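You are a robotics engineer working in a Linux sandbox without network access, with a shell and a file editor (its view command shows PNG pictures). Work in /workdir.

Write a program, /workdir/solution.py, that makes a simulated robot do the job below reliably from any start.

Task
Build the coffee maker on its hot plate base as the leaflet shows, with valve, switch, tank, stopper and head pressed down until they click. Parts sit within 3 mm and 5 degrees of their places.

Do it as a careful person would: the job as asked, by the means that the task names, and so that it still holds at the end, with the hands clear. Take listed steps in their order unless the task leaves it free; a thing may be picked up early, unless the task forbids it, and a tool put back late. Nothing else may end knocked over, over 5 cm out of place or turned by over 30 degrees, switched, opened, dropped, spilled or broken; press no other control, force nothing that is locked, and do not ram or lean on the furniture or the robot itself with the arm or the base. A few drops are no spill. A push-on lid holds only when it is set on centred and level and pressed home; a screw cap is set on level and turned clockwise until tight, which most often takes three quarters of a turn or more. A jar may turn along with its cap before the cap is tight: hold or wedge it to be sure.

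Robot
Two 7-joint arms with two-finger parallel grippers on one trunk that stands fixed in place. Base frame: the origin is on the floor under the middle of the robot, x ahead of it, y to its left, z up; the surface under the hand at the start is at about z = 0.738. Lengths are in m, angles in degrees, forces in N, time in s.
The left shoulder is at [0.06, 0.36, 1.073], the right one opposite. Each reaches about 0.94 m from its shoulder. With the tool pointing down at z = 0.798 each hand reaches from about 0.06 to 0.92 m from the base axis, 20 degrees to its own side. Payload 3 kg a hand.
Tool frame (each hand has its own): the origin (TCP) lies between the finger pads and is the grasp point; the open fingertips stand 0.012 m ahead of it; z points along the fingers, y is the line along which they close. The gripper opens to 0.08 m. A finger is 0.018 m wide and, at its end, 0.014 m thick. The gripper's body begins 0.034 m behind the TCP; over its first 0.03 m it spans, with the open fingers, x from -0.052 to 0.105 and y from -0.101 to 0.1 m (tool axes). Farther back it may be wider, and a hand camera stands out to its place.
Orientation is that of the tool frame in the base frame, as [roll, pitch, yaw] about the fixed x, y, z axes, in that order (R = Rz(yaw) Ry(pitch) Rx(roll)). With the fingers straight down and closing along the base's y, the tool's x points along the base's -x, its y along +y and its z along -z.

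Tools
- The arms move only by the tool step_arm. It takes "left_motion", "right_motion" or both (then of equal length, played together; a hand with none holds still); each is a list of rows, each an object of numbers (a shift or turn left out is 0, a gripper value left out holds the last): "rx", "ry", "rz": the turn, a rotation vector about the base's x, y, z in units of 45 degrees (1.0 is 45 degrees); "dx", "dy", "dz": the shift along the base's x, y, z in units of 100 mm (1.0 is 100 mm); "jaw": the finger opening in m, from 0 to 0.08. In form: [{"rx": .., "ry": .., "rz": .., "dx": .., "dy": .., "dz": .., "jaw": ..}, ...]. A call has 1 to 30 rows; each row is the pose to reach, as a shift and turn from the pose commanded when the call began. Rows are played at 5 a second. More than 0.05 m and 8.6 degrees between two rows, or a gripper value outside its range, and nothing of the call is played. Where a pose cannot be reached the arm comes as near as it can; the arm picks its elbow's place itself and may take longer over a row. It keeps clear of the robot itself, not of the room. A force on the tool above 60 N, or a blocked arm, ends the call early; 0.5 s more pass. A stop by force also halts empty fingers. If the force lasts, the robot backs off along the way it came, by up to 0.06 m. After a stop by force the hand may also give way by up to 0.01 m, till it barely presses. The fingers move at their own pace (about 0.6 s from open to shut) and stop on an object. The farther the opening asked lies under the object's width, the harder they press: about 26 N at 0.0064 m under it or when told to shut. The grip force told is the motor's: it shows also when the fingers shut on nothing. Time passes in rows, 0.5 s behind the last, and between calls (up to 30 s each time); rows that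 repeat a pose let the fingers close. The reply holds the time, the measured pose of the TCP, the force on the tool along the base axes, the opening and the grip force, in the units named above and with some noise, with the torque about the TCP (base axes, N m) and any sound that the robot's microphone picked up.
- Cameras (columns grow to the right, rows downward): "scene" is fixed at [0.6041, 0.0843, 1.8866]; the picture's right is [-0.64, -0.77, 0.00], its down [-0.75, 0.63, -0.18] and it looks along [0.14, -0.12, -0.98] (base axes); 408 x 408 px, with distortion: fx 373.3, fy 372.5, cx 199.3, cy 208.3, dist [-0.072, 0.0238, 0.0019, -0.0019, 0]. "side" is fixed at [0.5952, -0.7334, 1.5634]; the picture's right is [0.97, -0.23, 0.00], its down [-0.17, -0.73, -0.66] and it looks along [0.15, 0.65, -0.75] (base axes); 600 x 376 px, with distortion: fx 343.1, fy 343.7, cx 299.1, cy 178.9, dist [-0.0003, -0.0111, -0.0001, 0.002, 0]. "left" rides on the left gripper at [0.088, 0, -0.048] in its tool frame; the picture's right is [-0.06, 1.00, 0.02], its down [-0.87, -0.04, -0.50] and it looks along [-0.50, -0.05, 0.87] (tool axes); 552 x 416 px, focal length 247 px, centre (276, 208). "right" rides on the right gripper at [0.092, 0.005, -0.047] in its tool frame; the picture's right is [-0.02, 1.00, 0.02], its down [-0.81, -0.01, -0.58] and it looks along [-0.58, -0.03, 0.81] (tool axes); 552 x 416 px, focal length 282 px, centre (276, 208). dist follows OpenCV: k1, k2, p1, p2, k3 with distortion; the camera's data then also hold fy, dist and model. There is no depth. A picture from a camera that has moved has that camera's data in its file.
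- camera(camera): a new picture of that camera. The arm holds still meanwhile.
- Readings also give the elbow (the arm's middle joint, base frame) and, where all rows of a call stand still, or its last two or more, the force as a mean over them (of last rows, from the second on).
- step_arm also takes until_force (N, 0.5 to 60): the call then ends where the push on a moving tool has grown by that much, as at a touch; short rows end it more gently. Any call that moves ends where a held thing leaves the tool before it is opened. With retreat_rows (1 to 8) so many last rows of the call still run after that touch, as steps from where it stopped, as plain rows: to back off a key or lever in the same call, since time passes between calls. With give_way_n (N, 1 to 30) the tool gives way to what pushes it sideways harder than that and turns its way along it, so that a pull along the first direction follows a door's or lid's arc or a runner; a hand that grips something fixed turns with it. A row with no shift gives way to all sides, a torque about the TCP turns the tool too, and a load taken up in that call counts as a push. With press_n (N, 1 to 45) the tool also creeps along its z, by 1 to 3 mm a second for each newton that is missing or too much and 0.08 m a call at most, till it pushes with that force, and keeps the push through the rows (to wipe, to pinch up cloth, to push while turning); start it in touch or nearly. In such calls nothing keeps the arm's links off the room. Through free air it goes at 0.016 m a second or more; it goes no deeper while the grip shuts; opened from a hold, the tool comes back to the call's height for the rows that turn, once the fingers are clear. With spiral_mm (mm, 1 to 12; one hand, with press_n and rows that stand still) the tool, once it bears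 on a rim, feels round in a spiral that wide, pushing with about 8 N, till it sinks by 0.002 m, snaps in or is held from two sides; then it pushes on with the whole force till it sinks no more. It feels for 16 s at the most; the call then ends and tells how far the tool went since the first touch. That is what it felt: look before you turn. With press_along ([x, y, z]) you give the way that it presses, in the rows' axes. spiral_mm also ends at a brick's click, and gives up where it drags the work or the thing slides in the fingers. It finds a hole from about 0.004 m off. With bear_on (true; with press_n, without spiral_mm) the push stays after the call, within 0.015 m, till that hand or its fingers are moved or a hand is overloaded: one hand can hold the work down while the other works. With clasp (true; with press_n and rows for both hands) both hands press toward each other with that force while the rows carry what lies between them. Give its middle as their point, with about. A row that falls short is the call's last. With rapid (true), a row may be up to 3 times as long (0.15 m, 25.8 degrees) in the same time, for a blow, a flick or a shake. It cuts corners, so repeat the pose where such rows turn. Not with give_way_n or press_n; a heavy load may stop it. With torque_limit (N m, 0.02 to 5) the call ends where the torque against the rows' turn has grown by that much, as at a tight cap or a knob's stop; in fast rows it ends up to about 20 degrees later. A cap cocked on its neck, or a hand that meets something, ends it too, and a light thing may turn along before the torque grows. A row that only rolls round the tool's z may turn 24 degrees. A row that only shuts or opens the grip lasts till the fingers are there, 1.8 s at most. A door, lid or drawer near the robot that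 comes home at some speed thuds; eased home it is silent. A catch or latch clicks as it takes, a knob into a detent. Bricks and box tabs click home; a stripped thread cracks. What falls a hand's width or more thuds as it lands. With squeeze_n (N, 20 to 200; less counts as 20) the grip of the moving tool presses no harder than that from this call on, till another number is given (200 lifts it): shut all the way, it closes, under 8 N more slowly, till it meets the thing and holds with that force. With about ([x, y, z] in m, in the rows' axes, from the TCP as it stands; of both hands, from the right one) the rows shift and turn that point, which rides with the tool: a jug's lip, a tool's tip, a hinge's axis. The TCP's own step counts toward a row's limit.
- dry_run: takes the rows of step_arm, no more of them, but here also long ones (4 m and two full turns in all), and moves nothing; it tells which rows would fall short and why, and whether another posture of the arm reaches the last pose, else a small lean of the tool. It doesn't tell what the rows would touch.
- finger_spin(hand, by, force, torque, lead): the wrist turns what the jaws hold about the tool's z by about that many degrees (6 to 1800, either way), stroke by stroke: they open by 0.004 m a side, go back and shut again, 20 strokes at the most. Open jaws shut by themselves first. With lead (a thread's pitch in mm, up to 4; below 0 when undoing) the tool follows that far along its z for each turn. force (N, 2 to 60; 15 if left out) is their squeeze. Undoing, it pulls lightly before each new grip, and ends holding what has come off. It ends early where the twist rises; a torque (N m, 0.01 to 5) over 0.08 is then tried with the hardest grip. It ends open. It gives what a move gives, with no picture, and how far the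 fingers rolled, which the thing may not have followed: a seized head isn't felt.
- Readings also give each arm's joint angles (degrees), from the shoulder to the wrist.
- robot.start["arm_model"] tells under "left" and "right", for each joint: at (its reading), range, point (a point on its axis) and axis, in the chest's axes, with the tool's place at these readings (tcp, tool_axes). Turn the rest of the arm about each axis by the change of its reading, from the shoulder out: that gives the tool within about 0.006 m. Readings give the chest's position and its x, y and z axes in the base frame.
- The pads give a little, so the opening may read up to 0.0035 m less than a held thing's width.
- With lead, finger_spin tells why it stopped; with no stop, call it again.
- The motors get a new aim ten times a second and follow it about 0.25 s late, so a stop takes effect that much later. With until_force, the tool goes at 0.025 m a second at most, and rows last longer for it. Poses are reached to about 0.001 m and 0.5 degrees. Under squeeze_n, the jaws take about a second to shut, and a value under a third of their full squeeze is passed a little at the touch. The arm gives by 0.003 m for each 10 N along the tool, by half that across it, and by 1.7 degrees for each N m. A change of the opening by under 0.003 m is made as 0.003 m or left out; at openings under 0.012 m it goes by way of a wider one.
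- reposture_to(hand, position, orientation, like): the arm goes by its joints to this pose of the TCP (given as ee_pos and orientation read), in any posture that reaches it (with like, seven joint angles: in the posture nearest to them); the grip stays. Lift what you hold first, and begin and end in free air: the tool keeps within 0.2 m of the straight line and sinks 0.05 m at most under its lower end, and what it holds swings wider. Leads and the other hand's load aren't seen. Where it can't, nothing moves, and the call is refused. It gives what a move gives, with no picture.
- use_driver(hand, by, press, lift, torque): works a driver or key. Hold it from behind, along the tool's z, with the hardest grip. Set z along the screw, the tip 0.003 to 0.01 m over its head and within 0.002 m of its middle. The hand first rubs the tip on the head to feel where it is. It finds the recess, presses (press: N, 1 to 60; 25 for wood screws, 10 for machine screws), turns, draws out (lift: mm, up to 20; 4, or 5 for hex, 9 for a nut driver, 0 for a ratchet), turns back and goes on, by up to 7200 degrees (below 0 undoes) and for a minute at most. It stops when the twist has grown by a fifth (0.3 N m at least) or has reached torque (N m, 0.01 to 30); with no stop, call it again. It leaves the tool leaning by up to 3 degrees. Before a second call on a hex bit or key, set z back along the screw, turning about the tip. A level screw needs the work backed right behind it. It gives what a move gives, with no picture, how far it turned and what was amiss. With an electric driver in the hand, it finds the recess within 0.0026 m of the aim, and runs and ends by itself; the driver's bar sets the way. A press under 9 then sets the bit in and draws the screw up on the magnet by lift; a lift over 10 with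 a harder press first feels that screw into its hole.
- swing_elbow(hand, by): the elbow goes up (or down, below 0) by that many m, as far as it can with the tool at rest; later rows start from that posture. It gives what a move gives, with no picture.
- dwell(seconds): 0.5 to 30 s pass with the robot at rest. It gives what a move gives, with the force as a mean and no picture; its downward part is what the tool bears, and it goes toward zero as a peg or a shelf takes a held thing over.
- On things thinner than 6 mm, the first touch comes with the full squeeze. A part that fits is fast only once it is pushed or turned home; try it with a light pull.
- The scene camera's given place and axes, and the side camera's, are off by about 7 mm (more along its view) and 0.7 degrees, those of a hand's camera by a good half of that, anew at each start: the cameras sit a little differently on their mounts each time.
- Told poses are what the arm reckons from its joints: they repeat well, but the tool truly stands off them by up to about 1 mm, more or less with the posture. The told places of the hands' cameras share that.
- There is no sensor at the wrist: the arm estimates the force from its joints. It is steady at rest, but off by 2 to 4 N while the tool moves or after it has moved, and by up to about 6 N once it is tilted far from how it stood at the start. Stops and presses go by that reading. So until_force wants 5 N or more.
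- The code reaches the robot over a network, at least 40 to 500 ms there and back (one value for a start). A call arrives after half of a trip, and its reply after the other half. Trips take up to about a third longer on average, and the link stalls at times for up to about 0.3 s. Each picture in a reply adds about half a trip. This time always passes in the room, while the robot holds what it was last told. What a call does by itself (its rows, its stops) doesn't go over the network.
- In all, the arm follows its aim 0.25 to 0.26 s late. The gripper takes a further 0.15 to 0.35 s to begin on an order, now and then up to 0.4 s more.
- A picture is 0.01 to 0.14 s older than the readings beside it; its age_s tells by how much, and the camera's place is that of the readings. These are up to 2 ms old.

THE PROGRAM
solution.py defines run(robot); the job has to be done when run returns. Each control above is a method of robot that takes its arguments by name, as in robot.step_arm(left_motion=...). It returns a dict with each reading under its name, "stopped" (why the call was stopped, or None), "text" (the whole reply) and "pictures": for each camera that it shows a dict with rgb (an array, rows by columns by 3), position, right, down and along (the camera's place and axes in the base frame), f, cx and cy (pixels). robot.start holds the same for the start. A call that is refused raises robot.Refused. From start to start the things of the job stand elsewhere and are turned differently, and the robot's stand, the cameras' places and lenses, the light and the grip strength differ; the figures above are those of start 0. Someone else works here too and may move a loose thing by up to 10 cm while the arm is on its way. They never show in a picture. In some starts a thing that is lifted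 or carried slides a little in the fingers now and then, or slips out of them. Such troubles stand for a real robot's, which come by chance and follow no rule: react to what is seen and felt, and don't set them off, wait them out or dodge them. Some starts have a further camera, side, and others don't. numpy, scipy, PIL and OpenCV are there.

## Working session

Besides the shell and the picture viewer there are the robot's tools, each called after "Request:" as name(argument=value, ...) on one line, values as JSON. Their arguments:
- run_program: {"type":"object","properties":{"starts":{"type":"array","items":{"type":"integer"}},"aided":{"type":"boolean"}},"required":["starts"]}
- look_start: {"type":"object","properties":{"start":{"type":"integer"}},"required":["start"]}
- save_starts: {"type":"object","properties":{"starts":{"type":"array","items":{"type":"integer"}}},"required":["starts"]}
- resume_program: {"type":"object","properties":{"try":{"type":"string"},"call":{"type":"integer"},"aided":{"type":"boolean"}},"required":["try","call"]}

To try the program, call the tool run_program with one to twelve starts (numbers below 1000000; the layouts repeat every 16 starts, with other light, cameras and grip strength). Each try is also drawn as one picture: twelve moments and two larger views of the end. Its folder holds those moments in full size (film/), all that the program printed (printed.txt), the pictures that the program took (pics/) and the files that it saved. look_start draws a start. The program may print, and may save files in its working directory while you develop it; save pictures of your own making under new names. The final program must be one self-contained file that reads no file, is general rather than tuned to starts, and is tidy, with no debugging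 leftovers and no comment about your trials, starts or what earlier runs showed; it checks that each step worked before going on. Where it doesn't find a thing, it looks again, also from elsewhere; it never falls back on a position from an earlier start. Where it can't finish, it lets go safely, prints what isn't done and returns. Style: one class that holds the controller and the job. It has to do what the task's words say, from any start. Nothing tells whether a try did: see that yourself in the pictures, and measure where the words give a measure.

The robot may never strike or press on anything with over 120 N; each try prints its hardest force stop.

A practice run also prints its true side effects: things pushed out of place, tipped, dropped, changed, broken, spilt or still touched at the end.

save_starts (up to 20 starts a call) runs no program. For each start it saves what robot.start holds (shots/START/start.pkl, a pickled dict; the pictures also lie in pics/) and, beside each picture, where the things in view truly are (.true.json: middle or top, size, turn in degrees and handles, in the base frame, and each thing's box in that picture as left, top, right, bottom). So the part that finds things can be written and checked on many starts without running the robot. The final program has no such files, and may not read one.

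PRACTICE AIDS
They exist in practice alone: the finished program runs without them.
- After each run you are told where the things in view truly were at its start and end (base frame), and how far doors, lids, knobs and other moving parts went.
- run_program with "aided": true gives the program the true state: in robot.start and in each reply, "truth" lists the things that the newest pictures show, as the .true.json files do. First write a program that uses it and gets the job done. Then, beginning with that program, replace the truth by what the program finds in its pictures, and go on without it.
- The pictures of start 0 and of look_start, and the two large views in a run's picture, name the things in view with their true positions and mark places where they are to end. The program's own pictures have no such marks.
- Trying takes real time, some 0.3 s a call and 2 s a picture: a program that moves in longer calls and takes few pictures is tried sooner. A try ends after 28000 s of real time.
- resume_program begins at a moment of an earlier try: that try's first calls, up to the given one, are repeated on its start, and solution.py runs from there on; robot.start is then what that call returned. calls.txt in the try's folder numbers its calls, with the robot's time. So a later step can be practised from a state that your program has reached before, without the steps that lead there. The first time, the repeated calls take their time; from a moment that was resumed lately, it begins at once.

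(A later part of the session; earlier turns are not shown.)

```bash
cd /workdir && cat src/c_search.py
```

```text
    # ------------------------------------------------------------------ searching

    def uncovered(self, view, without):
        """For a coarse grid of pixels: the rays, and whether they miss the hands and all known things."""
        rows, columns = view.rgb.shape[:2]
        pixels = np.stack(np.meshgrid(np.arange(1.5, columns, 4), np.arange(1.5, rows, 4)), -1)
        rays = self.rays(view, pixels.reshape(-1, 2))
        things = [item for item in [*self.poses.items(), *view.hands] if item[0] not in without]
        free = self.cast(things, self.eye(view)[:3, 3], rays)[0] == TABLE
        return rays.reshape(*pixels.shape[:2], 3), free.reshape(pixels.shape[:2])

    def tints(self, view):
        """The picture's colours measured against the table's, which is its commonest bright tint."""
        if view.tints is None:
            rays, free = self.uncovered(view, ())
            origin = self.eye(view)[:3, 3]
            ground = origin + rays * (self.table - origin[2]) / np.minimum(rays[..., 2:], -1e-3)
            free = free & (np.abs(ground[..., :2] - (760, 50)) < (180, 500)).all(-1)
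            colours = cv2.resize(view.rgb, free.shape[::-1], interpolation=cv2.INTER_AREA)[free] + 1
            table = np.array(COLOURS['table'], np.float32)
            if len(colours) > 50:
                colours = colours[colours[:, 1] > 0.7 * np.percentile(colours[:, 1], 75)]
                colours = colours[::1 + len(colours) // 500]
                hues = np.log(colours[:, ::2] / colours[:, 1:2])
                alike = np.linalg.norm(hues[:, None] - hues, axis=2) < 0.025
                table = np.median(colours[alike[alike.sum(1).argmax()]], axis=0)
            logs = np.log(cv2.blur(view.rgb, (3, 3)) / table * 0.85 + 0.15)
            view.tints = np.dstack([logs.mean(2), logs[..., 0] - logs[..., 1], logs[..., 2] - logs[..., 1]])
        return view.tints

    def sweep(self, views, colour, area, heights, without):
        """For each cell of level grids, how far the views agree (0 to 1) that it has the colour."""
        (x0, x1), (y0, y1) = area
        size = int((x1 - x0) / CELL), int((y1 - y0) / CELL)
        sums = np.zeros((len(heights), size[1], size[0], 2), np.float32) + np.float32([-0.23, 0.1]) * len(views)
        mean, spread = np.float32(TINTS[colour])
        for view in views:
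            likeness = np.exp(-0.5 * (((self.tints(view) - mean) / spread) ** 4).sum(2))
            free = cv2.resize(self.uncovered(view, without)[1].astype(np.float32), likeness.shape[::-1])
            votes = np.dstack([np.log(0.1 + 0.9 * likeness) * free, free])
            lens = np.array([[view.f, 0, view.centre[0]], [0, view.f, view.centre[1]], [0, 0, 1]])
            for level, z in zip(sums, heights):
                cells = np.array([[CELL, 0, x0], [0, CELL, y0], [0, 0, z], [0, 0, 1]])
                level += cv2.warpPerspective(votes, lens @ inv(self.eye(view))[:3] @ cells, size,
                                             flags=cv2.WARP_INVERSE_MAP | cv2.INTER_LINEAR)
        return np.exp(sums[..., 0] / sums[..., 1])

    def candidates(self, name, views, area, rest, turns):
        """The likeliest places, each with its likely poses: the thing's colour within it, and not around it."""
        model = self.models[name]
        body, cloud = self.apply(rest, model.body), self.apply(rest, model.cloud)
        low, high = body[:, 2].min(), body[:, 2].max()
        heights = np.linspace(high - 1, low + 0.3 * (high - low), int(np.clip((high - low) / 15, 1, 4)))
        half = int(np.linalg.norm(cloud[:, :2], axis=1).max() / CELL) + 7
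        wide = np.add(area, (-half * CELL, half * CELL))
        grids = self.sweep(views, model.main, wide, heights, (name, name + ' stand'))

        def footprint(points, turn, grow):
            image = np.zeros((2 * half + 1,) * 2, np.float32)
            cells = np.rint(self.apply(self.turn(z=turn), points) / CELL).astype(int) + half
            image[cells[:, 1], cells[:, 0]] = 1
            image = cv2.morphologyEx(image, cv2.MORPH_CLOSE, np.ones((3, 3)))
            return cv2.dilate(image, cv2.getStructuringElement(cv2.MORPH_ELLIPSE, (2 * grow + 1,) * 2))

        scores = np.zeros((len(turns), *grids.shape[1:]), np.float32)
        for score, turn in zip(scores, turns):
            ring = footprint(body, turn, 5) - footprint(body, turn, 2)
            slices = [footprint(body[np.abs(body[:, 2] - z) < 5], turn, 0) for z in heights]
            for grid, inside in zip(grids, slices):
                score += cv2.filter2D(grid, -1, inside - ring * inside.sum() / ring.sum()) / np.sum(slices)
        scores = scores[:, half:-half, half:-half]
        for _ in range(8):
            _, y, x = np.unravel_index(scores.argmax(), scores.shape)
            place, tints, poses = self.shift(area[0][0] + x * CELL, area[1][0] + y * CELL), scores[:, y, x], []
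            tint = tints.max()
            while tints.max() >= tint - 0.2 * abs(tint):
                turn = turns[tints.argmax()]
                poses.append(place @ self.turn(z=turn) @ rest)
                tints[np.abs((turns - turn + 180) % 360 - 180) < 15] = -9
            yield tint, poses
            scores[:, max(y - 6, 0):y + 7, max(x - 6, 0):x + 7] = -1

    def search(self, name, views, area=BENCH, rest=None, rise=0, riders=None):
        """The best fit of a thing, with those that ride on it, anywhere in an area of the table."""
        if rest is None:
            rest = self.shift(z=self.table + STAND_FLOOR * (name + ' stand' in SHAPES))
        spins = name in PARTS and PARTS[name].round and abs(rest[2, 2]) > 0.99
        best = Record(pose=None, score=0, count=0, tint=0, merit=-1)
        for tint, poses in self.candidates(name, views, area, rest, np.arange(0, 360, 360 if spins else 6)):
            if tint < (0.85 if best.score > 0.7 else 0.4) * best.tint:
                break
            for pose in poses:
                guess = {name: pose, **{other: pose @ place for other, place in (riders or {}).items()}}
                fitted = self.fit(guess, views, (6, 6, rise, 0, 0, 0 if spins else 8))
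                fitted.tint, fitted.merit = tint, fitted.score + 0.3 * tint + 0.15 * np.log(1 + fitted.count)
                best = max(best, fitted, key=lambda found: found.merit)
        return best

    def patch(self, views, colour, area, close):
        """The largest patch of a colour at the table's level, as a grid."""
        mask = np.uint8(self.sweep(views, colour, area, [self.table], ())[0] > 0.3)
        for step, size in ((cv2.MORPH_CLOSE, close), (cv2.MORPH_OPEN, close + 4)):
            mask = cv2.morphologyEx(mask, step, np.ones((size, size)))
        count, labels, stats, _ = cv2.connectedComponentsWithStats(mask)
        return labels == 1 + (stats[1:, cv2.CC_STAT_AREA].argmax() if count > 1 else 0)

    def map_bench(self, views):
        """Notes the table's extent, and the faces of the crate and of the leaflet, which leans back."""
        walls = [np.zeros((1, 3))]
        for colour, lean, top in (('paper', 0.55, 265), ('navy', 0, 135)):
            first = self.patch(views, colour, BACK_OF_BENCH, 7).argmax(1)
            foot = CELL * np.c_[first, np.arange(len(first))][first > 0] + np.min(BACK_OF_BENCH, axis=1)
            walls += [np.insert(foot + (lean * z, 0), 2, self.table + z, axis=1) for z in range(0, top, 8)]
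        self.backdrop = np.vstack(walls)
        bare = cv2.erode(np.uint8(self.patch(views, 'table', BENCH, 3)), np.ones((17, 17)))
        used = [self.apply(pose, self.models[name].cloud[::9])[:, :2] for name, pose in self.poses.items()]
        self.room = ConvexHull(np.vstack(used + [CELL * np.argwhere(bare.T) + np.min(BENCH, axis=1)])).equations
```

```bash
cd /workdir && cat src/d_motion.py
```

```text
    # ------------------------------------------------------------------ the robot

    def call(self, control, **arguments):
        reply = getattr(self.robot, control)(**arguments)
        if 'left_ee_pos' in reply:
            self.reply = reply
        self.clicked |= any(sound in str(reply.get('heard')) for sound in ('snap', 'click'))
        return reply

    def tool(self, hand):
        pose = self.shift(*np.asarray(self.reply[hand + '_ee_pos']) * 1000)
        pose[:3, :3] = Rotation.from_euler('xyz', self.reply[hand + '_orientation'], degrees=True).as_matrix()
        return pose

    def width(self, hand):
        return self.reply[hand + '_width'] * 1000

    def force(self, hand):
        return np.asarray(self.reply.get(hand + '_mean force', self.reply[hand + '_wrist_force']), float)

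    def look(self, hand):
        return self.make_view(hand, self.call('camera', camera=hand)['pictures'][hand])

    def play(self, hand, poses, jaw=None, **options):
        """Plays tool poses as rows and keeps track of the commanded pose; tells whether they all ran."""
        for first in range(0, len(poses), 30):
            start, rows, batch = self.aims[hand], [], poses[first:first + 30]
            for pose in batch:
                numbers = np.r_[(pose - start)[:3, 3] / 100, self.rotation(pose @ inv(start)) / 45]
                rows.append(dict(zip(('dx', 'dy', 'dz', 'rx', 'ry', 'rz'), numbers.round(6).tolist())))
                if jaw is not None:
                    rows[-1]['jaw'] = float(np.clip(jaw, 0, 80)) / 1000
            stopped = self.call('step_arm', **{hand + '_motion': rows}, **options)['stopped']
            self.aims[hand] = self.tool(hand) if stopped or 'measured one' in self.reply['text'] else batch[-1]
            if stopped and "row's line" in stopped:
                line = np.linspace([start] + batch[:-1], batch, 50).reshape(-1, 4, 4)
                self.aims[hand] = line[np.linalg.norm((line - self.tool(hand))[:, :3, 3], axis=1).argmin()]
            if stopped:
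                return False
        return True

    def twist(self, hand, tool):
        """The hand's turn about the vertical, counted so that it never passes the wrist's stop."""
        heading = np.degrees(np.arctan2(*(tool[:3, 3] - self.shoulders[hand])[1::-1]))
        middle = heading - 45 * SIDES[hand]
        turn = np.degrees(np.arctan2(-tool[1, 0] - tool[0, 1], tool[1, 1] - tool[0, 0]))
        return middle + (turn - middle + 180) % 360 - 180

    def between(self, hand, start, goal, step, eased=True):
        """Poses on the straight way to a goal, at most `step` mm and 7.5 degrees apart."""
        twist = self.twist(hand, goal) - self.twist(hand, start)
        lean = self.rotation(goal @ inv(self.turn(z=twist) @ start))
        way = (goal - start)[:3, 3]
        count = int(np.ceil(max(np.linalg.norm(way) / step, np.hypot(twist, np.linalg.norm(lean)) / 7.2, 0.1)))
        paces = np.convolve(np.ones(count), np.ones(min(count + 1, 3) if eased else 1))
        poses = []
        for share in np.cumsum(paces) / paces.sum():
            poses.append(self.turn(*share * lean) @ self.turn(z=share * twist) @ start)
            poses[-1][:3, 3] = start[:3, 3] + share * way
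        return poses

    def move(self, hand, *goals, step=40, hold=1, **options):
        stops = [self.aims[hand], *goals]
        poses = [pose for a, b in zip(stops, goals) for pose in self.between(hand, a, b, step)]
        return self.play(hand, poses + poses[-1:] * hold, **options)

    def lower(self, hand, goal, steps=3):
        """Comes down onto a pose in short steps, each of which takes out what the arm is off by."""
        drop = self.aims[hand][2, 3] - goal[2, 3]
        shift, turn = np.zeros(3), np.zeros(3)
        for height in np.linspace(min(drop, 2.5 * steps), 0, steps + 1)[1:]:
            aim = self.turn(*turn) @ goal
            aim[:3, 3] = goal[:3, 3] + shift + height * UP
            if not self.move(hand, aim, step=5, until_force=8):
                return False
            shift += 0.7 * ((goal - self.tool(hand))[:3, 3] + height * UP)
            turn += 0.5 * self.rotation(goal @ inv(self.tool(hand)))
        return True

    def rise(self, hand, height, **options):
        return self.move(hand, self.shift(z=height) @ self.aims[hand], **{'step': 12, **options})

    def set_jaw(self, hand, opening, **options):
        return self.play(hand, [self.aims[hand]] * 3, jaw=opening, **options)

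    def press(self, hand, limit=50, travel=14):
        """Pushes straight down, harder step by step, till a click or the limit; then eases off."""
        start, idle = self.aims[hand], self.force(hand)
        inward = self.unit((self.shoulders[hand] - start[:3, 3]) * (1, 1, 0))
        push = np.zeros(3)
        while not self.clicked and push[2] < limit - 3 and start[2, 3] - self.tool(hand)[2, 3] < travel:
            depth = 0.33 * min(15, limit - push[2] + 2)
            way = depth * (0.15 * inward - UP) + push * (0.12, 0.12, 0)
            if not self.move(hand, self.shift(*way) @ self.aims[hand], step=2, hold=2):
                break
            push = self.force(hand) - idle
        self.move(hand, self.shift(z=self.tool(hand)[2, 3] - start[2, 3]) @ start, step=6)

    def rest_pose(self, hand):
        return self.shift(470, 420 * SIDES[hand], self.table + 370) @ DOWN

    def park(self, hand):
        """Takes the hand to its own side and puts the arm in its resting posture."""
        rest = self.rest_pose(hand)
        if np.linalg.norm((self.tool(hand) - rest)[:3, 3]) > 10:
            self.travel(hand, rest)
            self.call('reposture_to', hand=hand, position=(rest[:3, 3] / 1000).tolist(),
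                      orientation=[180, 0, 180], like=REST_JOINTS)
            self.aims[hand] = self.tool(hand)

    def travel(self, hand, goal, **options):
        route = self.route(hand, self.aims[hand], goal, max(self.width(hand), options.get('jaw', 0)))
        if route is None:
            raise RuntimeError('no free way for the hand')
        if not self.move(hand, *route, step=30 if self.held else 42, **options):
            raise RuntimeError(self.reply['stopped'])

    # ------------------------------------------------------------------ planning

    def posture(self, hand, tools):
        """Wrist and elbow for tool poses, with the elbow up, and the strain; above 1 is out of reach."""
        tools = np.reshape(tools, (-1, 4, 4))
        back, ahead, shoulder = tools[:, :3, 0], tools[:, :3, 2], self.shoulders[hand]

        def across(vectors, axes):
            return self.unit(vectors - axes * (vectors * axes).sum(-1, keepdims=True))

        def angle(a, b):
            return np.degrees(np.arccos(np.clip((a * b).sum(1), -1, 1)))

        flange = tools[:, :3, 3] - HAND_LENGTH * ahead
        offset = across((flange - shoulder) * (1, 1, 0), ahead)
        for _ in range(12):
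            wrist = flange - WRIST_OFFSET * offset
            span = np.linalg.norm(wrist - shoulder, axis=1, keepdims=True)
            line = (wrist - shoulder) / span
            dip = np.arccos(np.clip((FOREARM ** 2 + span ** 2 - UPPER_ARM ** 2) / (2 * FOREARM * span), -1, 1))
            elbow_line, axis = (line * np.cos(a) - across(UP, line) * np.sin(a)
                                for a in (dip, dip + np.radians(FOREARM_BEND)))
            offset = self.unit(offset + 0.8 * across(axis, ahead))
        roll = angle(across(-ahead, axis), across(UP, axis))
        spin = np.degrees(np.arctan2((np.cross(offset, back) * ahead).sum(1), -(offset * back).sum(1)))
        spin = np.abs((spin * SIDES[hand] + 225) % 360 - 180)
        strain = np.max([(span[:, 0] - 640) / 68, (400 - span[:, 0]) / 100, (45 - angle(axis, ahead)) / 31,
                         (roll - 30) / 65, (spin - 100) / 54, 0 * roll], axis=0)
        return Record(flange=flange, wrist=wrist, elbow=wrist - FOREARM * elbow_line, strain=strain)

    def obstacles(self, poses, without=None, grain=9.0):
        cloud = np.vstack([self.apply(pose, self.models[name].cloud)
                           for name, pose in poses.items() if name != without] + [self.backdrop])
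        cells = np.floor(cloud / grain).astype(np.int64) @ (1 << 40, 1 << 20, 1)
        return cloud[np.unique(cells, return_index=True)[1]].astype(np.float32)

    @staticmethod
    def gap(points, boxes):
        """The least distance from points to boxes (low, high); below 0 inside."""
        low, high = boxes[:, :3].min(0) - 40, boxes[:, 3:].max(0) + 40
        points = points[((points > low) & (points < high)).all(1), None]
        outside = np.maximum(boxes[:, :3] - points, points - boxes[:, 3:])
        return (np.linalg.norm(np.maximum(outside, 0), axis=2) + np.minimum(outside.max(2), 0)).min(initial=40.0)

    def hand_gap(self, points, opening, margin=3):
        """How near the fingers and, less a margin, the palm come to points in the tool's frame."""
        beside = np.c_[points[:, 0], np.abs(points[:, 1]) - opening / 2, points[:, 2]]
        return min(self.gap(beside, self.models['finger'].boxes[:, 1:]),
                   self.gap(points, self.models['palm'].boxes[:, 1:]) - margin)

    def clearance(self, hand, tool, opening, cloud, load=None):
        """How near the hand, its load and the forearm come to the cloud, and the palm to the table."""
        arm = self.posture(hand, tool)
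        cloud = cloud[np.abs(cloud - arm.flange).max(1) < 400]
        local = self.apply(inv(tool), cloud)
        palm = self.models['palm'].boxes
        lowest = np.minimum(palm[:, 1:4] * tool[2, :3], palm[:, 4:] * tool[2, :3]).sum(1).min() + tool[2, 3]
        gaps = [self.hand_gap(local, opening), lowest - self.table - 3, arm.wrist[0, 2] - self.table - 85]
        high = cloud[cloud[:, 2] > arm.wrist[0, 2] - 125]
        for point in np.linspace(arm.wrist[0], arm.elbow[0], 9)[:5]:
            gaps.append(np.linalg.norm(high - point, axis=1).min(initial=200) - 80)
        if load:
            model = self.models[load.name]
            gaps.append(self.gap(self.apply(inv(load.pose), local), np.r_[model.low, model.high][None]))
        return min(gaps)

    def route(self, hand, start, goal, opening):
        """Stops on a free way between two poses: straight if it can be, else round about or higher."""
        load = self.held if self.held and self.held.hand == hand else None
        cloud, machine = self.obstacles(self.poses), self.poses.get('base', np.eye(4))[:3, 3]
        ends = [(end[:3, 3], self.clearance(hand, end, opening, cloud, load) - 3) for end in (start, goal)]
        limit = max(1.05, self.posture(hand, [start, goal]).strain.max() + 0.03)

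        def free(a, b, margin):
            poses = self.between(hand, a, b, 20, False)
            return self.posture(hand, poses).strain.max() < limit and all(
                self.clearance(hand, pose, opening, cloud, load)
                > min(margin, *(gap + 0.15 * np.linalg.norm((pose[:3, 3] - at)[:2]) for at, gap in ends))
                for pose in poses[2::3] + poses[1::3] + poses[::3])

        def exits(end, lift, margin):
            inward, away = self.unit(np.array([self.shoulders[hand] - end[:3, 3], end[:3, 3] - machine]) * (1, 1, 0))
            steps = [pull * inward for pull in (0, 50, 120, -60)] + [push * away for push in (60, 130)]
            stops = [self.shift(*step + UP * max(0, lift - end[2, 3])) @ end for step in steps]
            return [stop for stop in stops if free(end, stop, margin)]

        for margin in (25, 12, 4):
            if free(start, goal, margin):
                return [goal]
            for lift in min(start[2, 3], goal[2, 3]) + np.arange(0, 440, 40):
                for a, b in product(exits(start, lift, margin), exits(goal, lift, margin)):
                    if free(a, b, margin):
                        return [a, b, goal]
        return None

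    def grips(self, name):
        """All ways to hold a part, cheapest first; those that differ only by a round part's turn go together."""
        part, found = PARTS[name], []
        for number, (x, y, floor, turn, width, most, cost) in enumerate(part.grips):
            width *= self.scale
            opening = min(80, max(13, width + 10))
            for lean, flip in product(range(-most, most + 1, 5), (0,) if part.round and not y else (0, 180)):
                pose = self.turn(z=turn + flip) @ self.turn(y=lean) @ DOWN
                depth = TIP * np.cos(np.radians(lean)) + 9 * abs(np.sin(np.radians(lean)))
                overlap = self.models[name].high[2] - floor * self.scale
                pose[:3, 3] = np.array([x, y, floor]) * self.scale + UP * depth
                pose[:2, 3] -= pose[:2, 2] * np.clip(TIP - overlap, 0, 3)
                if self.hand_gap(self.apply(inv(pose), self.models[name].cloud), opening, 1) > -1.5:
                    found.append([Record(pose=self.turn(z=a) @ pose, width=width, opening=opening, kind=(number, flip),
                                         cost=cost + (lean / 20) ** 2) for a in range(0, 360, 15 if part.round else 360)])
        return sorted(found, key=lambda alike: alike[0].cost)

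    def rate(self, hand, grip, pose, lift, cloud):
        """The cost of holding a part at a pose by a grip and of lifting it from there."""
        tools = [self.shift(z=z) @ pose @ grip.pose for z in np.linspace(0, lift, 2 + int(lift / 60))]
        strain = self.posture(hand, tools).strain.max()
        if strain > 1 or tools[0][2, 2] > -0.3:
            return np.inf
        gap = min(self.clearance(hand, tool, grip.opening, cloud) for tool in tools)
        if gap < 1:
            return np.inf
        return 4 * strain ** 3 + 12 / gap + abs(self.twist(hand, tools[0])) / 180

    def plan(self, name, target, poses, rough=False):
        """The best hand and grip to bring a part to a target; a round part may end turned."""
        source, cloud = poses[name], self.obstacles(poses, without=name, grain=3.0)
        best = Record(cost=np.inf)
        for alike, hand in product(self.grips(name), SIDES):
            if alike[0].cost + 0.6 > best.cost or (alike[0].cost >= ROUGH and not rough):
                break
            picks = [self.rate(hand, grip, source, 60, cloud) for grip in alike]
            if alike[0].cost + min(picks) < best.cost:
                places = [self.rate(hand, grip, target, 60 if rough else PARTS[name].entry + 30, cloud) for grip in alike]
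                cost = alike[0].cost + min(picks) + min(places) + 10 * self.failed_grips.count((name, hand, alike[0].kind))
                if cost < best.cost:
                    best = Record(cost=cost, hand=hand, pick=alike[np.argmin(picks)], place=alike[np.argmin(places)])
        return best

    def vantage(self, hand, point, distance, views):
        """A free pose nearby from which the hand's camera sees a point, and from another side than in the views."""
        eye, cloud, options = inv(np.median(self.brackets[hand], axis=0)), self.obstacles(self.poses), []
        seen = [self.unit(self.eye(view)[:3, 3] - point) for view in views]
        twist = self.twist(hand, self.aims[hand])
        for turn, lean, side, far in product(range(-150, 181, 30), (-30, -15, 0, 15), (-0.4, 0, 0.4), (1, 1.3, 1.7)):
            tool = self.turn(y=lean) @ self.turn(z=twist + turn) @ DOWN
            tool[:3, 3] = point - self.apply(tool @ eye, np.array([side, 0, 1]) * distance * far)
            sight = self.unit((tool @ eye)[:3, 3] - point)
            novelty = min([0.6] + [np.linalg.norm(sight - other) for other in seen])
            effort = np.linalg.norm((tool - self.aims[hand])[:3, 3]) / 3 + abs(self.twist(hand, tool) - twist) + abs(lean)
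            options.append((effort + 150 * far + 40 * abs(side) - 500 * novelty, tool))
        for _, tool in sorted(options, key=lambda option: option[0]):
            if self.posture(hand, tool).strain[0] < 0.85 and self.clearance(hand, tool, 80, cloud) > 30:
                return tool
        raise RuntimeError('no free place to look from')

    def side_look(self, view):
        """A free pose near that of a view, from which the camera sees the machine past the part in the hand."""
        hand, cloud, options = view.camera, self.obstacles(self.poses), [(0, view.tool)]
        back = self.unit(view.tool[:3, 0] * (1, 1, 0))
        for x, y, z in product((0, 70, 140), (-190, -140, -90, 90, 140, 190), (0, 50)):
            step = self.shift(*x * back + y * view.tool[:3, 1] + z * UP)
            tool = step @ view.tool
            if self.posture(hand, tool).strain[0] < 0.9 and self.clearance(hand, tool, view.opening, cloud, self.held) > 20:
                imagined = Record(**{**vars(view), 'told': step @ view.told,
                                     'hands': [(name, step @ pose) for name, pose in view.hands]})
                options.append((sum(len(self.expected_edges(imagined, name, self.poses, 6).points) ** 0.7
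                                    for name in ('base', 'tube', 'head') if name in self.built), tool))
        return max(options, key=lambda option: option[0])[1]

    def free_spots(self, name):
        """Poses on the table with room all round the part, the handiest first."""
        model, source = self.models[name], self.poses[name]
        cloud = self.obstacles(self.poses, without=name)[:, :2]
        (x0, x1), (y0, y1) = BENCH
        options = []
        for x, y, turn in product(range(x0, x1, 30), range(y0, y1, 30), (self.yaw(self.seat(name)), self.yaw(source))):
            pose = self.shift(x, y, self.table) @ self.turn(z=turn)
            outline = self.apply(pose, model.cloud[::7])[:, :2]
            if (outline @ self.room[:, :2].T + self.room[:, 2]).max() < 0:
                local = (cloud - (x, y)) @ pose[:2, :2]
                room = np.linalg.norm(np.maximum(np.maximum(model.low[:2] - local, local - model.high[:2]), 0), axis=1).min()
                if room > 15:
                    effort = abs(x - 640) + 0.5 * abs(y) + 0.2 * np.linalg.norm((pose - source)[:2, 3])
                    options.append((effort - 2 * min(room, 70), pose))
        spots = []
        for _, pose in sorted(options, key=lambda option: option[0]):
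            if all(np.linalg.norm((pose - spot)[:2] * (100, 100, 0, 1)) > 50 for spot in spots):
                spots.append(pose)
        return spots[:16]

    def detour(self, name):
        """A move on the table, of the part itself or of a neighbour, after which the part can be put in."""
        source, seat = self.poses[name], self.seat(name)
        loose = sorted((other for other in PARTS if other not in self.built and other + ' stand' not in SHAPES),
                       key=lambda other: np.linalg.norm((self.poses[other] - source)[:2, 3]))
        for other in loose[:4]:
            if other != name and self.plan(name, seat, {**self.poses, other: np.eye(4)}).cost == np.inf:
                continue
            if self.plan(other, self.poses[other], self.poses, rough=True).cost == np.inf:
                continue
            for spot in self.free_spots(other):
                if self.plan(name, seat, {**self.poses, other: spot}).cost < np.inf:
                    plan = self.plan(other, spot, self.poses, rough=True)
                    if plan.cost < np.inf:
                        return other, plan, spot
        raise RuntimeError('there is no way to take it')

    def seat(self, name):
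        """Where a part belongs, from the pose of the part that carries it."""
        part = PARTS[name]
        pose = self.poses[part.on] @ self.shift(*np.array(part.at) * self.scale)
        if part.on in PARTS and PARTS[part.on].round:
            pose[:3, :3] = self.poses[PARTS[part.on].on][:3, :3]
        return pose
```

```bash
cd /workdir && cat src/e_job.py
```

```text
    # ------------------------------------------------------------------ keeping track of things

    def look_over_bench(self, forward=0):
        views = []
        for hand in SIDES:
            self.park(hand)
        for hand, side in SIDES.items():
            for x, y, z, twist, lean in SURVEY:
                place = self.shift(x + forward, 60 - side * y, z + 40 * ('tube' in self.built))
                self.travel(hand, place @ self.turn(y=lean) @ self.turn(z=-side * twist) @ DOWN, jaw=80)
                views.append(self.look(hand))
            self.park(hand)
        return views

    def survey(self):
        """Finds all parts, and learns from them how the cameras sit, the table's height and the parts' size."""
        missing = []
        for forward in (0, -45, 30):
            views = self.look_over_bench(forward)
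            self.poses, self.mounts, missing = {}, {hand: np.eye(4) for hand in SIDES}, ['base']
            self.set_scale(1.0)
            self.calibrate(views, [], (24, 24, 12, 6, 3))
            self.poses['base'] = self.search('base', views, rise=8).pose
            self.table = self.poses['base'][2, 3]
            if self.calibrate(views, ['base'], (12, 12, 8, 8, 5, 3, 3)) < 0.7:
                self.poses, self.table = {}, TABLE_HEIGHT
                continue
            for name in SEARCH_ORDER:
                found = self.search(name, views)
                if found.score > FOUND:
                    self.poses[name] = found.pose
                    if name + ' stand' in SHAPES:
                        self.poses[name + ' stand'] = self.search(name + ' stand', views, found.pose[:2, 3:] + (-9, 9)).pose
            missing = [name for name in PARTS if name not in self.poses]
            if not missing:
                self.calibrate(views, ['base'] + [name for name in PARTS if name != 'tube'], (4, 3, 2, 2))
                self.sight_tube(views)
                return self.map_bench(views)
        raise RuntimeError('cannot find the ' + ', '.join(missing))

    def inspect(self, hand, point, distance, count=2):
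        """Pictures of a point from several sides."""
        self.make_way_for(hand)
        views = []
        for _ in range(count):
            self.travel(hand, self.vantage(hand, point, distance, views), jaw=80)
            views.append(self.look(hand))
        return views

    def sight_tube(self, views):
        """The tube leans a little in its hole."""
        found = self.fit({'tube': self.poses['tube']}, views, (0.3, 0.3, 0.3, 1, 1, 0), spans=(9, 4, 2.5))
        if found.score > FOUND:
            self.poses['tube'] = found.pose

    def check_loose(self, views, without=None):
        """Notes the loose parts that should be plain to see in the views, but are not."""
        for name in PARTS:
            if name in self.poses and name not in self.built and name != without:
                model, pose = self.models[name], self.poses[name]
                near = [view for view in views if self.project(view, self.apply(pose, model.cloud[::5]))[1].mean() > 0.7
                        and np.linalg.norm((self.eye(view) - pose)[:2, 3]) < 260]
                found = self.fit({name: pose}, near, (2, 2, 0, 0, 0, 2), spans=(4, 2.5))
                if found.count > 25 and found.score < 0.3:
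                    self.lost[name] = pose

    def sight_part(self, name, views):
        """Refines the place of a part that is about to be taken."""
        found = self.fit({name: self.poses[name]}, views, (2, 2, 0, 0, 0, 0 if PARTS[name].round else 3))
        if found.score < FOUND:
            self.lost[name] = self.poses[name]
            raise RuntimeError(f'the {name} is not where it was')
        self.poses[name] = found.pose

    def sight_machine(self, views, carrier='base'):
        """Refines the place of all that is built, and then of the part that is to carry the next one."""
        found = self.fit({name: self.poses[name] for name in self.built}, views, (1.5, 1.5, 0, 0, 0, 1))
        if found.score < 0.35:
            if found.count < 60:
                return found
            self.lost['base'] = self.poses['base']
            raise RuntimeError('the base is not where it was')
        self.poses.update(found.poses)
        if 'tube' in self.built:
            self.sight_tube(views)
        if carrier != 'base':
            own = self.fit({carrier: self.poses[carrier]}, views, (1, 1, 0, 0, 0, 0.5))
            if own.score > FOUND and own.count > 40:
                self.poses[carrier] = own.pose
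        return found

    def find_again(self, name):
        """Looks for a thing near where it was last known, and then all over the bench."""
        last = self.lost[name]
        hand = 'left' if last[1, 3] > 0 else 'right'
        point = np.r_[last[:2, 3], self.table + 30]
        for reach in (140, 260, None):
            views = self.inspect(hand, point, 150 + reach, 3) if reach else self.look_over_bench()
            area = np.add(point[:2, None], (-reach, reach)) if reach else BENCH
            found = self.search_anyhow(name, views, area)
            if found.score > FOUND:
                self.poses.update(found.poses)
                del self.lost[name]
                return
        raise RuntimeError(f'cannot find the {name}')

    def search_anyhow(self, name, views, area):
        """Searches for the machine as far as it is built, or for a part: in its seat or on the table."""
        known = self.poses
        group = self.built if name == 'base' else [name]
        self.poses = {other: pose for other, pose in known.items() if other not in group}
        if name == 'base':
            top = 'head' if 'head' in self.built else 'base'
            riders = {other: inv(known[top]) @ known[other] for other in group}
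            found = self.search(top, views, area, self.shift(z=known[top][2, 3]), riders=riders)
        else:
            found = self.search(name, views, area)
            if found.score < FOUND and PARTS[name].on in self.built:
                found = self.fit({name: self.seat(name)}, views, (3, 3, 4, 3, 3, 3))
        self.poses = known
        return found

    # ------------------------------------------------------------------ handling a part

    def make_way_for(self, hand):
        self.park('left' if hand == 'right' else 'right')

    def carried(self):
        return self.tool(self.held.hand) @ self.held.pose

    def pick(self, name, plan, spot=None):
        """Takes a part and lifts it; it is then bound for its seat, or for a spot on the table."""
        hand, grip = plan.hand, plan.pick
        self.make_way_for(hand)
        self.failed_grips.append((name, hand, grip.kind))
        self.travel(hand, self.shift(z=60) @ self.poses[name] @ grip.pose, jaw=grip.opening)
        self.failed_grips.pop()
        view = self.look(hand)
        self.sight_part(name, [view])
        self.check_loose([view], without=name)
        if self.lost:
            raise RuntimeError('something nearby was moved')
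        self.move(hand, self.shift(z=28) @ self.poses[name] @ grip.pose, step=12)
        self.sight_part(name, [self.look(hand)])
        goal = self.poses[name] @ grip.pose
        self.move(hand, self.shift(z=24) @ goal)
        if not self.lower(hand, goal, 2) and (self.tool(hand) - goal)[2, 3] > 2.5:
            self.lost[name] = self.poses[name]
            raise RuntimeError('the fingers met something')
        off = inv(goal) @ self.tool(hand)
        self.set_jaw(hand, 0)
        if abs(self.width(hand) - grip.width) > min(2.5, 0.7 * grip.width):
            self.set_jaw(hand, grip.opening)
            self.lost[name] = self.poses[name]
            raise RuntimeError('the grasp missed')
        # The jaws centre the part between them; across that line it stays as it lay.
        pose = inv(plan.place.pose @ self.shift(off[0, 3], 0, off[2, 3]) @ self.turn(y=self.rotation(off)[1]))
        self.held = Record(hand=hand, name=name, pose=pose, opening=grip.opening, width=self.width(hand), spot=spot)
        del self.poses[name]
        self.rise(hand, 60)
        self.check_grip(self.look(hand))

    def check_grip(self, view=None):
        """Makes sure that the part is still held, and sees whether it has slid in the fingers."""
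        held = self.held
        if self.width(held.hand) < max(held.width - 4, 0.4 * held.width):
            self.lost[held.name], self.held = self.carried(), None
            raise RuntimeError(f'the {held.name} slipped out')
        if view:
            guess = {held.name: view.tool @ held.pose}
            still = self.fit(guess, [view], (0.3, 0.2, 0.3, 0.2, 0.4, 0.2), frame=view.tool, spans=(3, 2.5))
            slid = self.fit(guess, [view], (2, 0.3, 4, 1, 5, 1), frame=view.tool, spans=(20, 12, 7, 4, 2.5))
            if slid.score > max(still.score + 0.15, FOUND):
                held.pose = inv(view.tool) @ slid.pose

    def let_go(self):
        held, pose = self.held, self.carried()
        self.rise(held.hand, np.clip((self.tool(held.hand) - self.aims[held.hand])[2, 3], 0, 15))
        self.set_jaw(held.hand, held.opening)
        self.poses[held.name], self.held = pose, None
        self.rise(held.hand, 50)

    def set_down(self):
        held = self.held
        self.travel(held.hand, self.shift(z=50) @ held.spot @ inv(held.pose))
        self.check_grip(self.look(held.hand))
        self.move(held.hand, self.shift(z=20) @ held.spot @ inv(held.pose), step=10)
        self.descend(held.spot)
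        self.let_go()
        self.poses[held.name] = held.spot

    def descend(self, target):
        """Goes down till the part bears on something; gives how high over the target that is."""
        height = np.inf
        for _ in range(4):
            before, height = height, (self.carried() - target)[2, 3]
            if height < 2 or height > before - 1:
                break
            self.rise(self.held.hand, -height - 8, step=2 if height < 30 else 5, until_force=6)
            self.check_grip()
        return (self.carried() - target)[2, 3]

    def mouth(self, name):
        """The pose at which a part starts to go in; the tank and the spray arm have to meet the tube's top."""
        seat = self.seat(name)
        top = self.apply(inv(seat) @ self.poses['tube'], UP * self.models['tube'].high[2]) if name in ON_TUBE else None
        if name == 'tank':
            seat = seat @ self.shift(*top[:2])
        elif name == 'arm':
            swing = -np.degrees(0.75 * top[1] / SOCKET_TO_SADDLE)
            seat = seat @ self.shift(*top[:2]) @ self.turn(z=swing) @ self.shift(x=-ON_TUBE[name] * self.scale)
        return self.shift(z=PARTS[name].entry * self.scale) @ seat

    def bring(self):
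        """Carries the part over its seat and lines it up there by sight."""
        hand, name = self.held.hand, self.held.name
        self.travel(hand, self.shift(z=30) @ self.mouth(name) @ inv(self.held.pose))
        view = self.look(hand)
        self.check_grip(view)
        if name in ('tank', 'cover'):
            self.travel(hand, self.side_look(view))
            self.sight_machine([self.look(hand)], PARTS[name].on)
            self.travel(hand, self.shift(z=30) @ self.mouth(name) @ inv(self.held.pose))
            self.check_grip(self.look(hand))
        else:
            self.sight_machine([view], PARTS[name].on)
            self.move(hand, self.shift(z=12) @ self.mouth(name) @ inv(self.held.pose), step=8)
            view = self.look(hand)
            self.check_grip(view)
            self.sight_machine([view], PARTS[name].on)

    def thread(self):
        """Dabs the part down at points around the tube's top till it slips over it."""
        hand, name = self.held.hand, self.held.name
        mouth, pitch = self.mouth(name), 2.2 if name == 'tank' else 1.0
        dabs = sorted(((a + b / 2, 0.866 * b) for a, b in product(range(-3, 4), repeat=2)), key=np.linalg.norm)
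        for dab in dabs[:19]:
            aim = self.shift(*pitch * np.array(dab)) @ mouth @ inv(self.held.pose)
            self.move(hand, self.shift(z=7) @ aim, step=8)
            self.lower(hand, self.shift(z=3) @ aim, 2)
            if self.descend(self.shift(z=-3) @ mouth) < -1:
                across = (self.seat(name) - self.carried())[:2, 3]
                swing = self.turn(z=self.yaw(self.seat(name) @ inv(mouth)))
                here = self.shift(*self.carried()[:3, 3])
                return self.move(hand, self.shift(*across) @ here @ swing @ inv(here) @ self.aims[hand], step=2)
            self.rise(hand, 9)
        raise RuntimeError('it does not go over the tube')

    def insert(self):
        """Lowers the part into its seat, feels for the hole if need be, and presses it till it clicks."""
        hand, name = self.held.hand, self.held.name
        part, seat = PARTS[name], self.seat(name)
        self.clicked = False
        if name in ON_TUBE:
            self.thread()
        else:
            self.lower(hand, self.shift(z=3) @ self.mouth(name) @ inv(self.held.pose))
        height = self.descend(seat)
        if part.lip and height > part.lip - 3 and not self.clicked:
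            self.play(hand, [self.aims[hand]] * 3, press_n=10, spiral_mm=3, press_along=[0, 0, -1])
            self.aims[hand] = self.tool(hand)
            height = self.descend(seat)
        if HOME < height < part.lip - 2:
            height = self.unwedge(seat)
        if part.push and height < HOME:
            self.press(hand)
        self.check_grip()
        if not self.clicked and (name == 'head' or height > (15 if name in ('cone', 'mesh') else max(HOME, part.lip - 5))):
            raise RuntimeError('it did not go in')

    def unwedge(self, seat):
        """Tries small tilts about the closing line, about which a part may have turned in the fingers."""
        held, upright = self.held, self.held.pose
        mouth = self.carried()
        mouth[2, 3] = seat[2, 3] + PARTS[held.name].lip - 3
        for tilt in (2.5, -2.5, 5, -5, 0):
            held.pose = upright @ self.turn(*tilt * upright[1, :3])
            self.move(held.hand, mouth @ inv(held.pose), step=3)
            height = self.descend(seat)
            if height < HOME:
                break
        return height

    def push_home(self, name):
        """Presses on a part that sits in its seat with the fingertips."""
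        height, turn, opening = PARTS[name].push
        cloud = self.obstacles(self.poses, without=name, grain=3.0)
        pushes = [(hand, Record(pose=self.turn(z=a) @ self.shift(z=height * self.scale + TIP + 3) @ self.turn(y=lean) @ DOWN,
                                opening=opening, cost=abs(lean) / 3))
                  for hand, a, lean in product(SIDES, range(turn, 360, 180 if opening else 30), (0, -10, 10))]
        costs = [push.cost + self.rate(hand, push, self.poses[name], 40, cloud) for hand, push in pushes]
        if min(costs) == np.inf:
            raise RuntimeError('there is no way to press on it')
        hand, push = pushes[np.argmin(costs)]
        self.make_way_for(hand)
        self.travel(hand, self.shift(z=40) @ self.poses[name] @ push.pose, jaw=opening)
        self.sight_part(name, [self.look(hand)])
        self.lower(hand, self.poses[name] @ push.pose)
        self.rise(hand, -16, step=2, until_force=6)
        self.press(hand)
        self.rise(hand, 50)

    def review(self, hand, name):
        """Looks at a part that was put in, and at the machine."""
        point = self.apply(self.poses[name], self.models[name].high * UP)
        views = self.inspect(hand, point, 170 + self.models[name].radius / 2)
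        self.sight_machine(views, PARTS[name].on)
        found = self.fit({name: self.poses[name]}, views, (4, 4, 1, 1, 1, 0 if PARTS[name].round else 3), spans=(9, 4, 2.5))
        sunk = self.fit({name: self.seat(name)}, views, (1, 1, 1, 1, 1, 0 if PARTS[name].round else 2))
        if sunk.score > found.score + 0.05:
            found = sunk
        if found.score > FOUND:
            self.poses[name] = found.pose
        elif not self.clicked:
            self.lost[name] = self.poses[name]
            raise RuntimeError(f'the {name} is not to be seen in its seat')

    def in_seat(self, name, height=2.5):
        off = inv(self.seat(name)) @ self.poses[name]
        turn = self.tilt(off) if PARTS[name].round else np.linalg.norm(self.rotation(off))
        return np.linalg.norm(off[:2, 3]) < 2.3 and abs(off[2, 3]) < height and turn < 4

    # ------------------------------------------------------------------ the job

    def advance(self, name):
        """Does the next thing that a part needs; tells whether it is then in place."""
        for other in list(self.lost):
            self.find_again(other)
        if not self.held and PARTS[name].push and name != 'head' and self.in_seat(name, 6):
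            self.push_home(name)
            return self.clicked
        if not self.held:
            if name in TWOFOLD and abs(self.yaw(inv(self.seat(name)) @ self.poses[name])) > 90:
                self.poses[name] = self.poses[name] @ self.turn(z=180)
            plan = self.plan(name, self.seat(name), self.poses)
            self.pick(*((name, plan) if plan.cost < np.inf else self.detour(name)))
        if self.held.spot is not None:
            self.set_down()
            return False
        hand = self.held.hand
        self.bring()
        self.insert()
        self.let_go()
        self.review(hand, name)
        return self.clicked if PARTS[name].push else self.in_seat(name)

    def back_off(self):
        """Lifts a hand that is down among the things."""
        cloud = self.obstacles(self.poses)
        for hand in SIDES:
            load = self.held if self.held and self.held.hand == hand else None
            for _ in range(6):
                if self.clearance(hand, self.tool(hand), self.width(hand), cloud, load) > 15:
                    break
                self.rise(hand, 40)

    def install(self, name):
        self.clicked = False
        for _ in range(TRIES):
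            try:
                if self.held:
                    self.check_grip()
                self.back_off()
                if self.advance(name):
                    if name not in ('tube', 'jug'):
                        self.poses[name] = self.seat(name)
                    return self.built.append(name)
            except (RuntimeError, self.robot.Refused) as trouble:
                print(f'{name}: {trouble}')
        raise RuntimeError(f'the {name} could not be put in')

    def run(self):
        try:
            self.survey()
            for name in PARTS:
                self.install(name)
        except (RuntimeError, self.robot.Refused) as trouble:
            print('Stopped:', trouble)
        for hand in SIDES:
            self.park(hand)
        left = [name for name in PARTS if name not in self.built]
        print('Not done: ' + ', '.join(left) if left else 'The coffee maker is built.')
```

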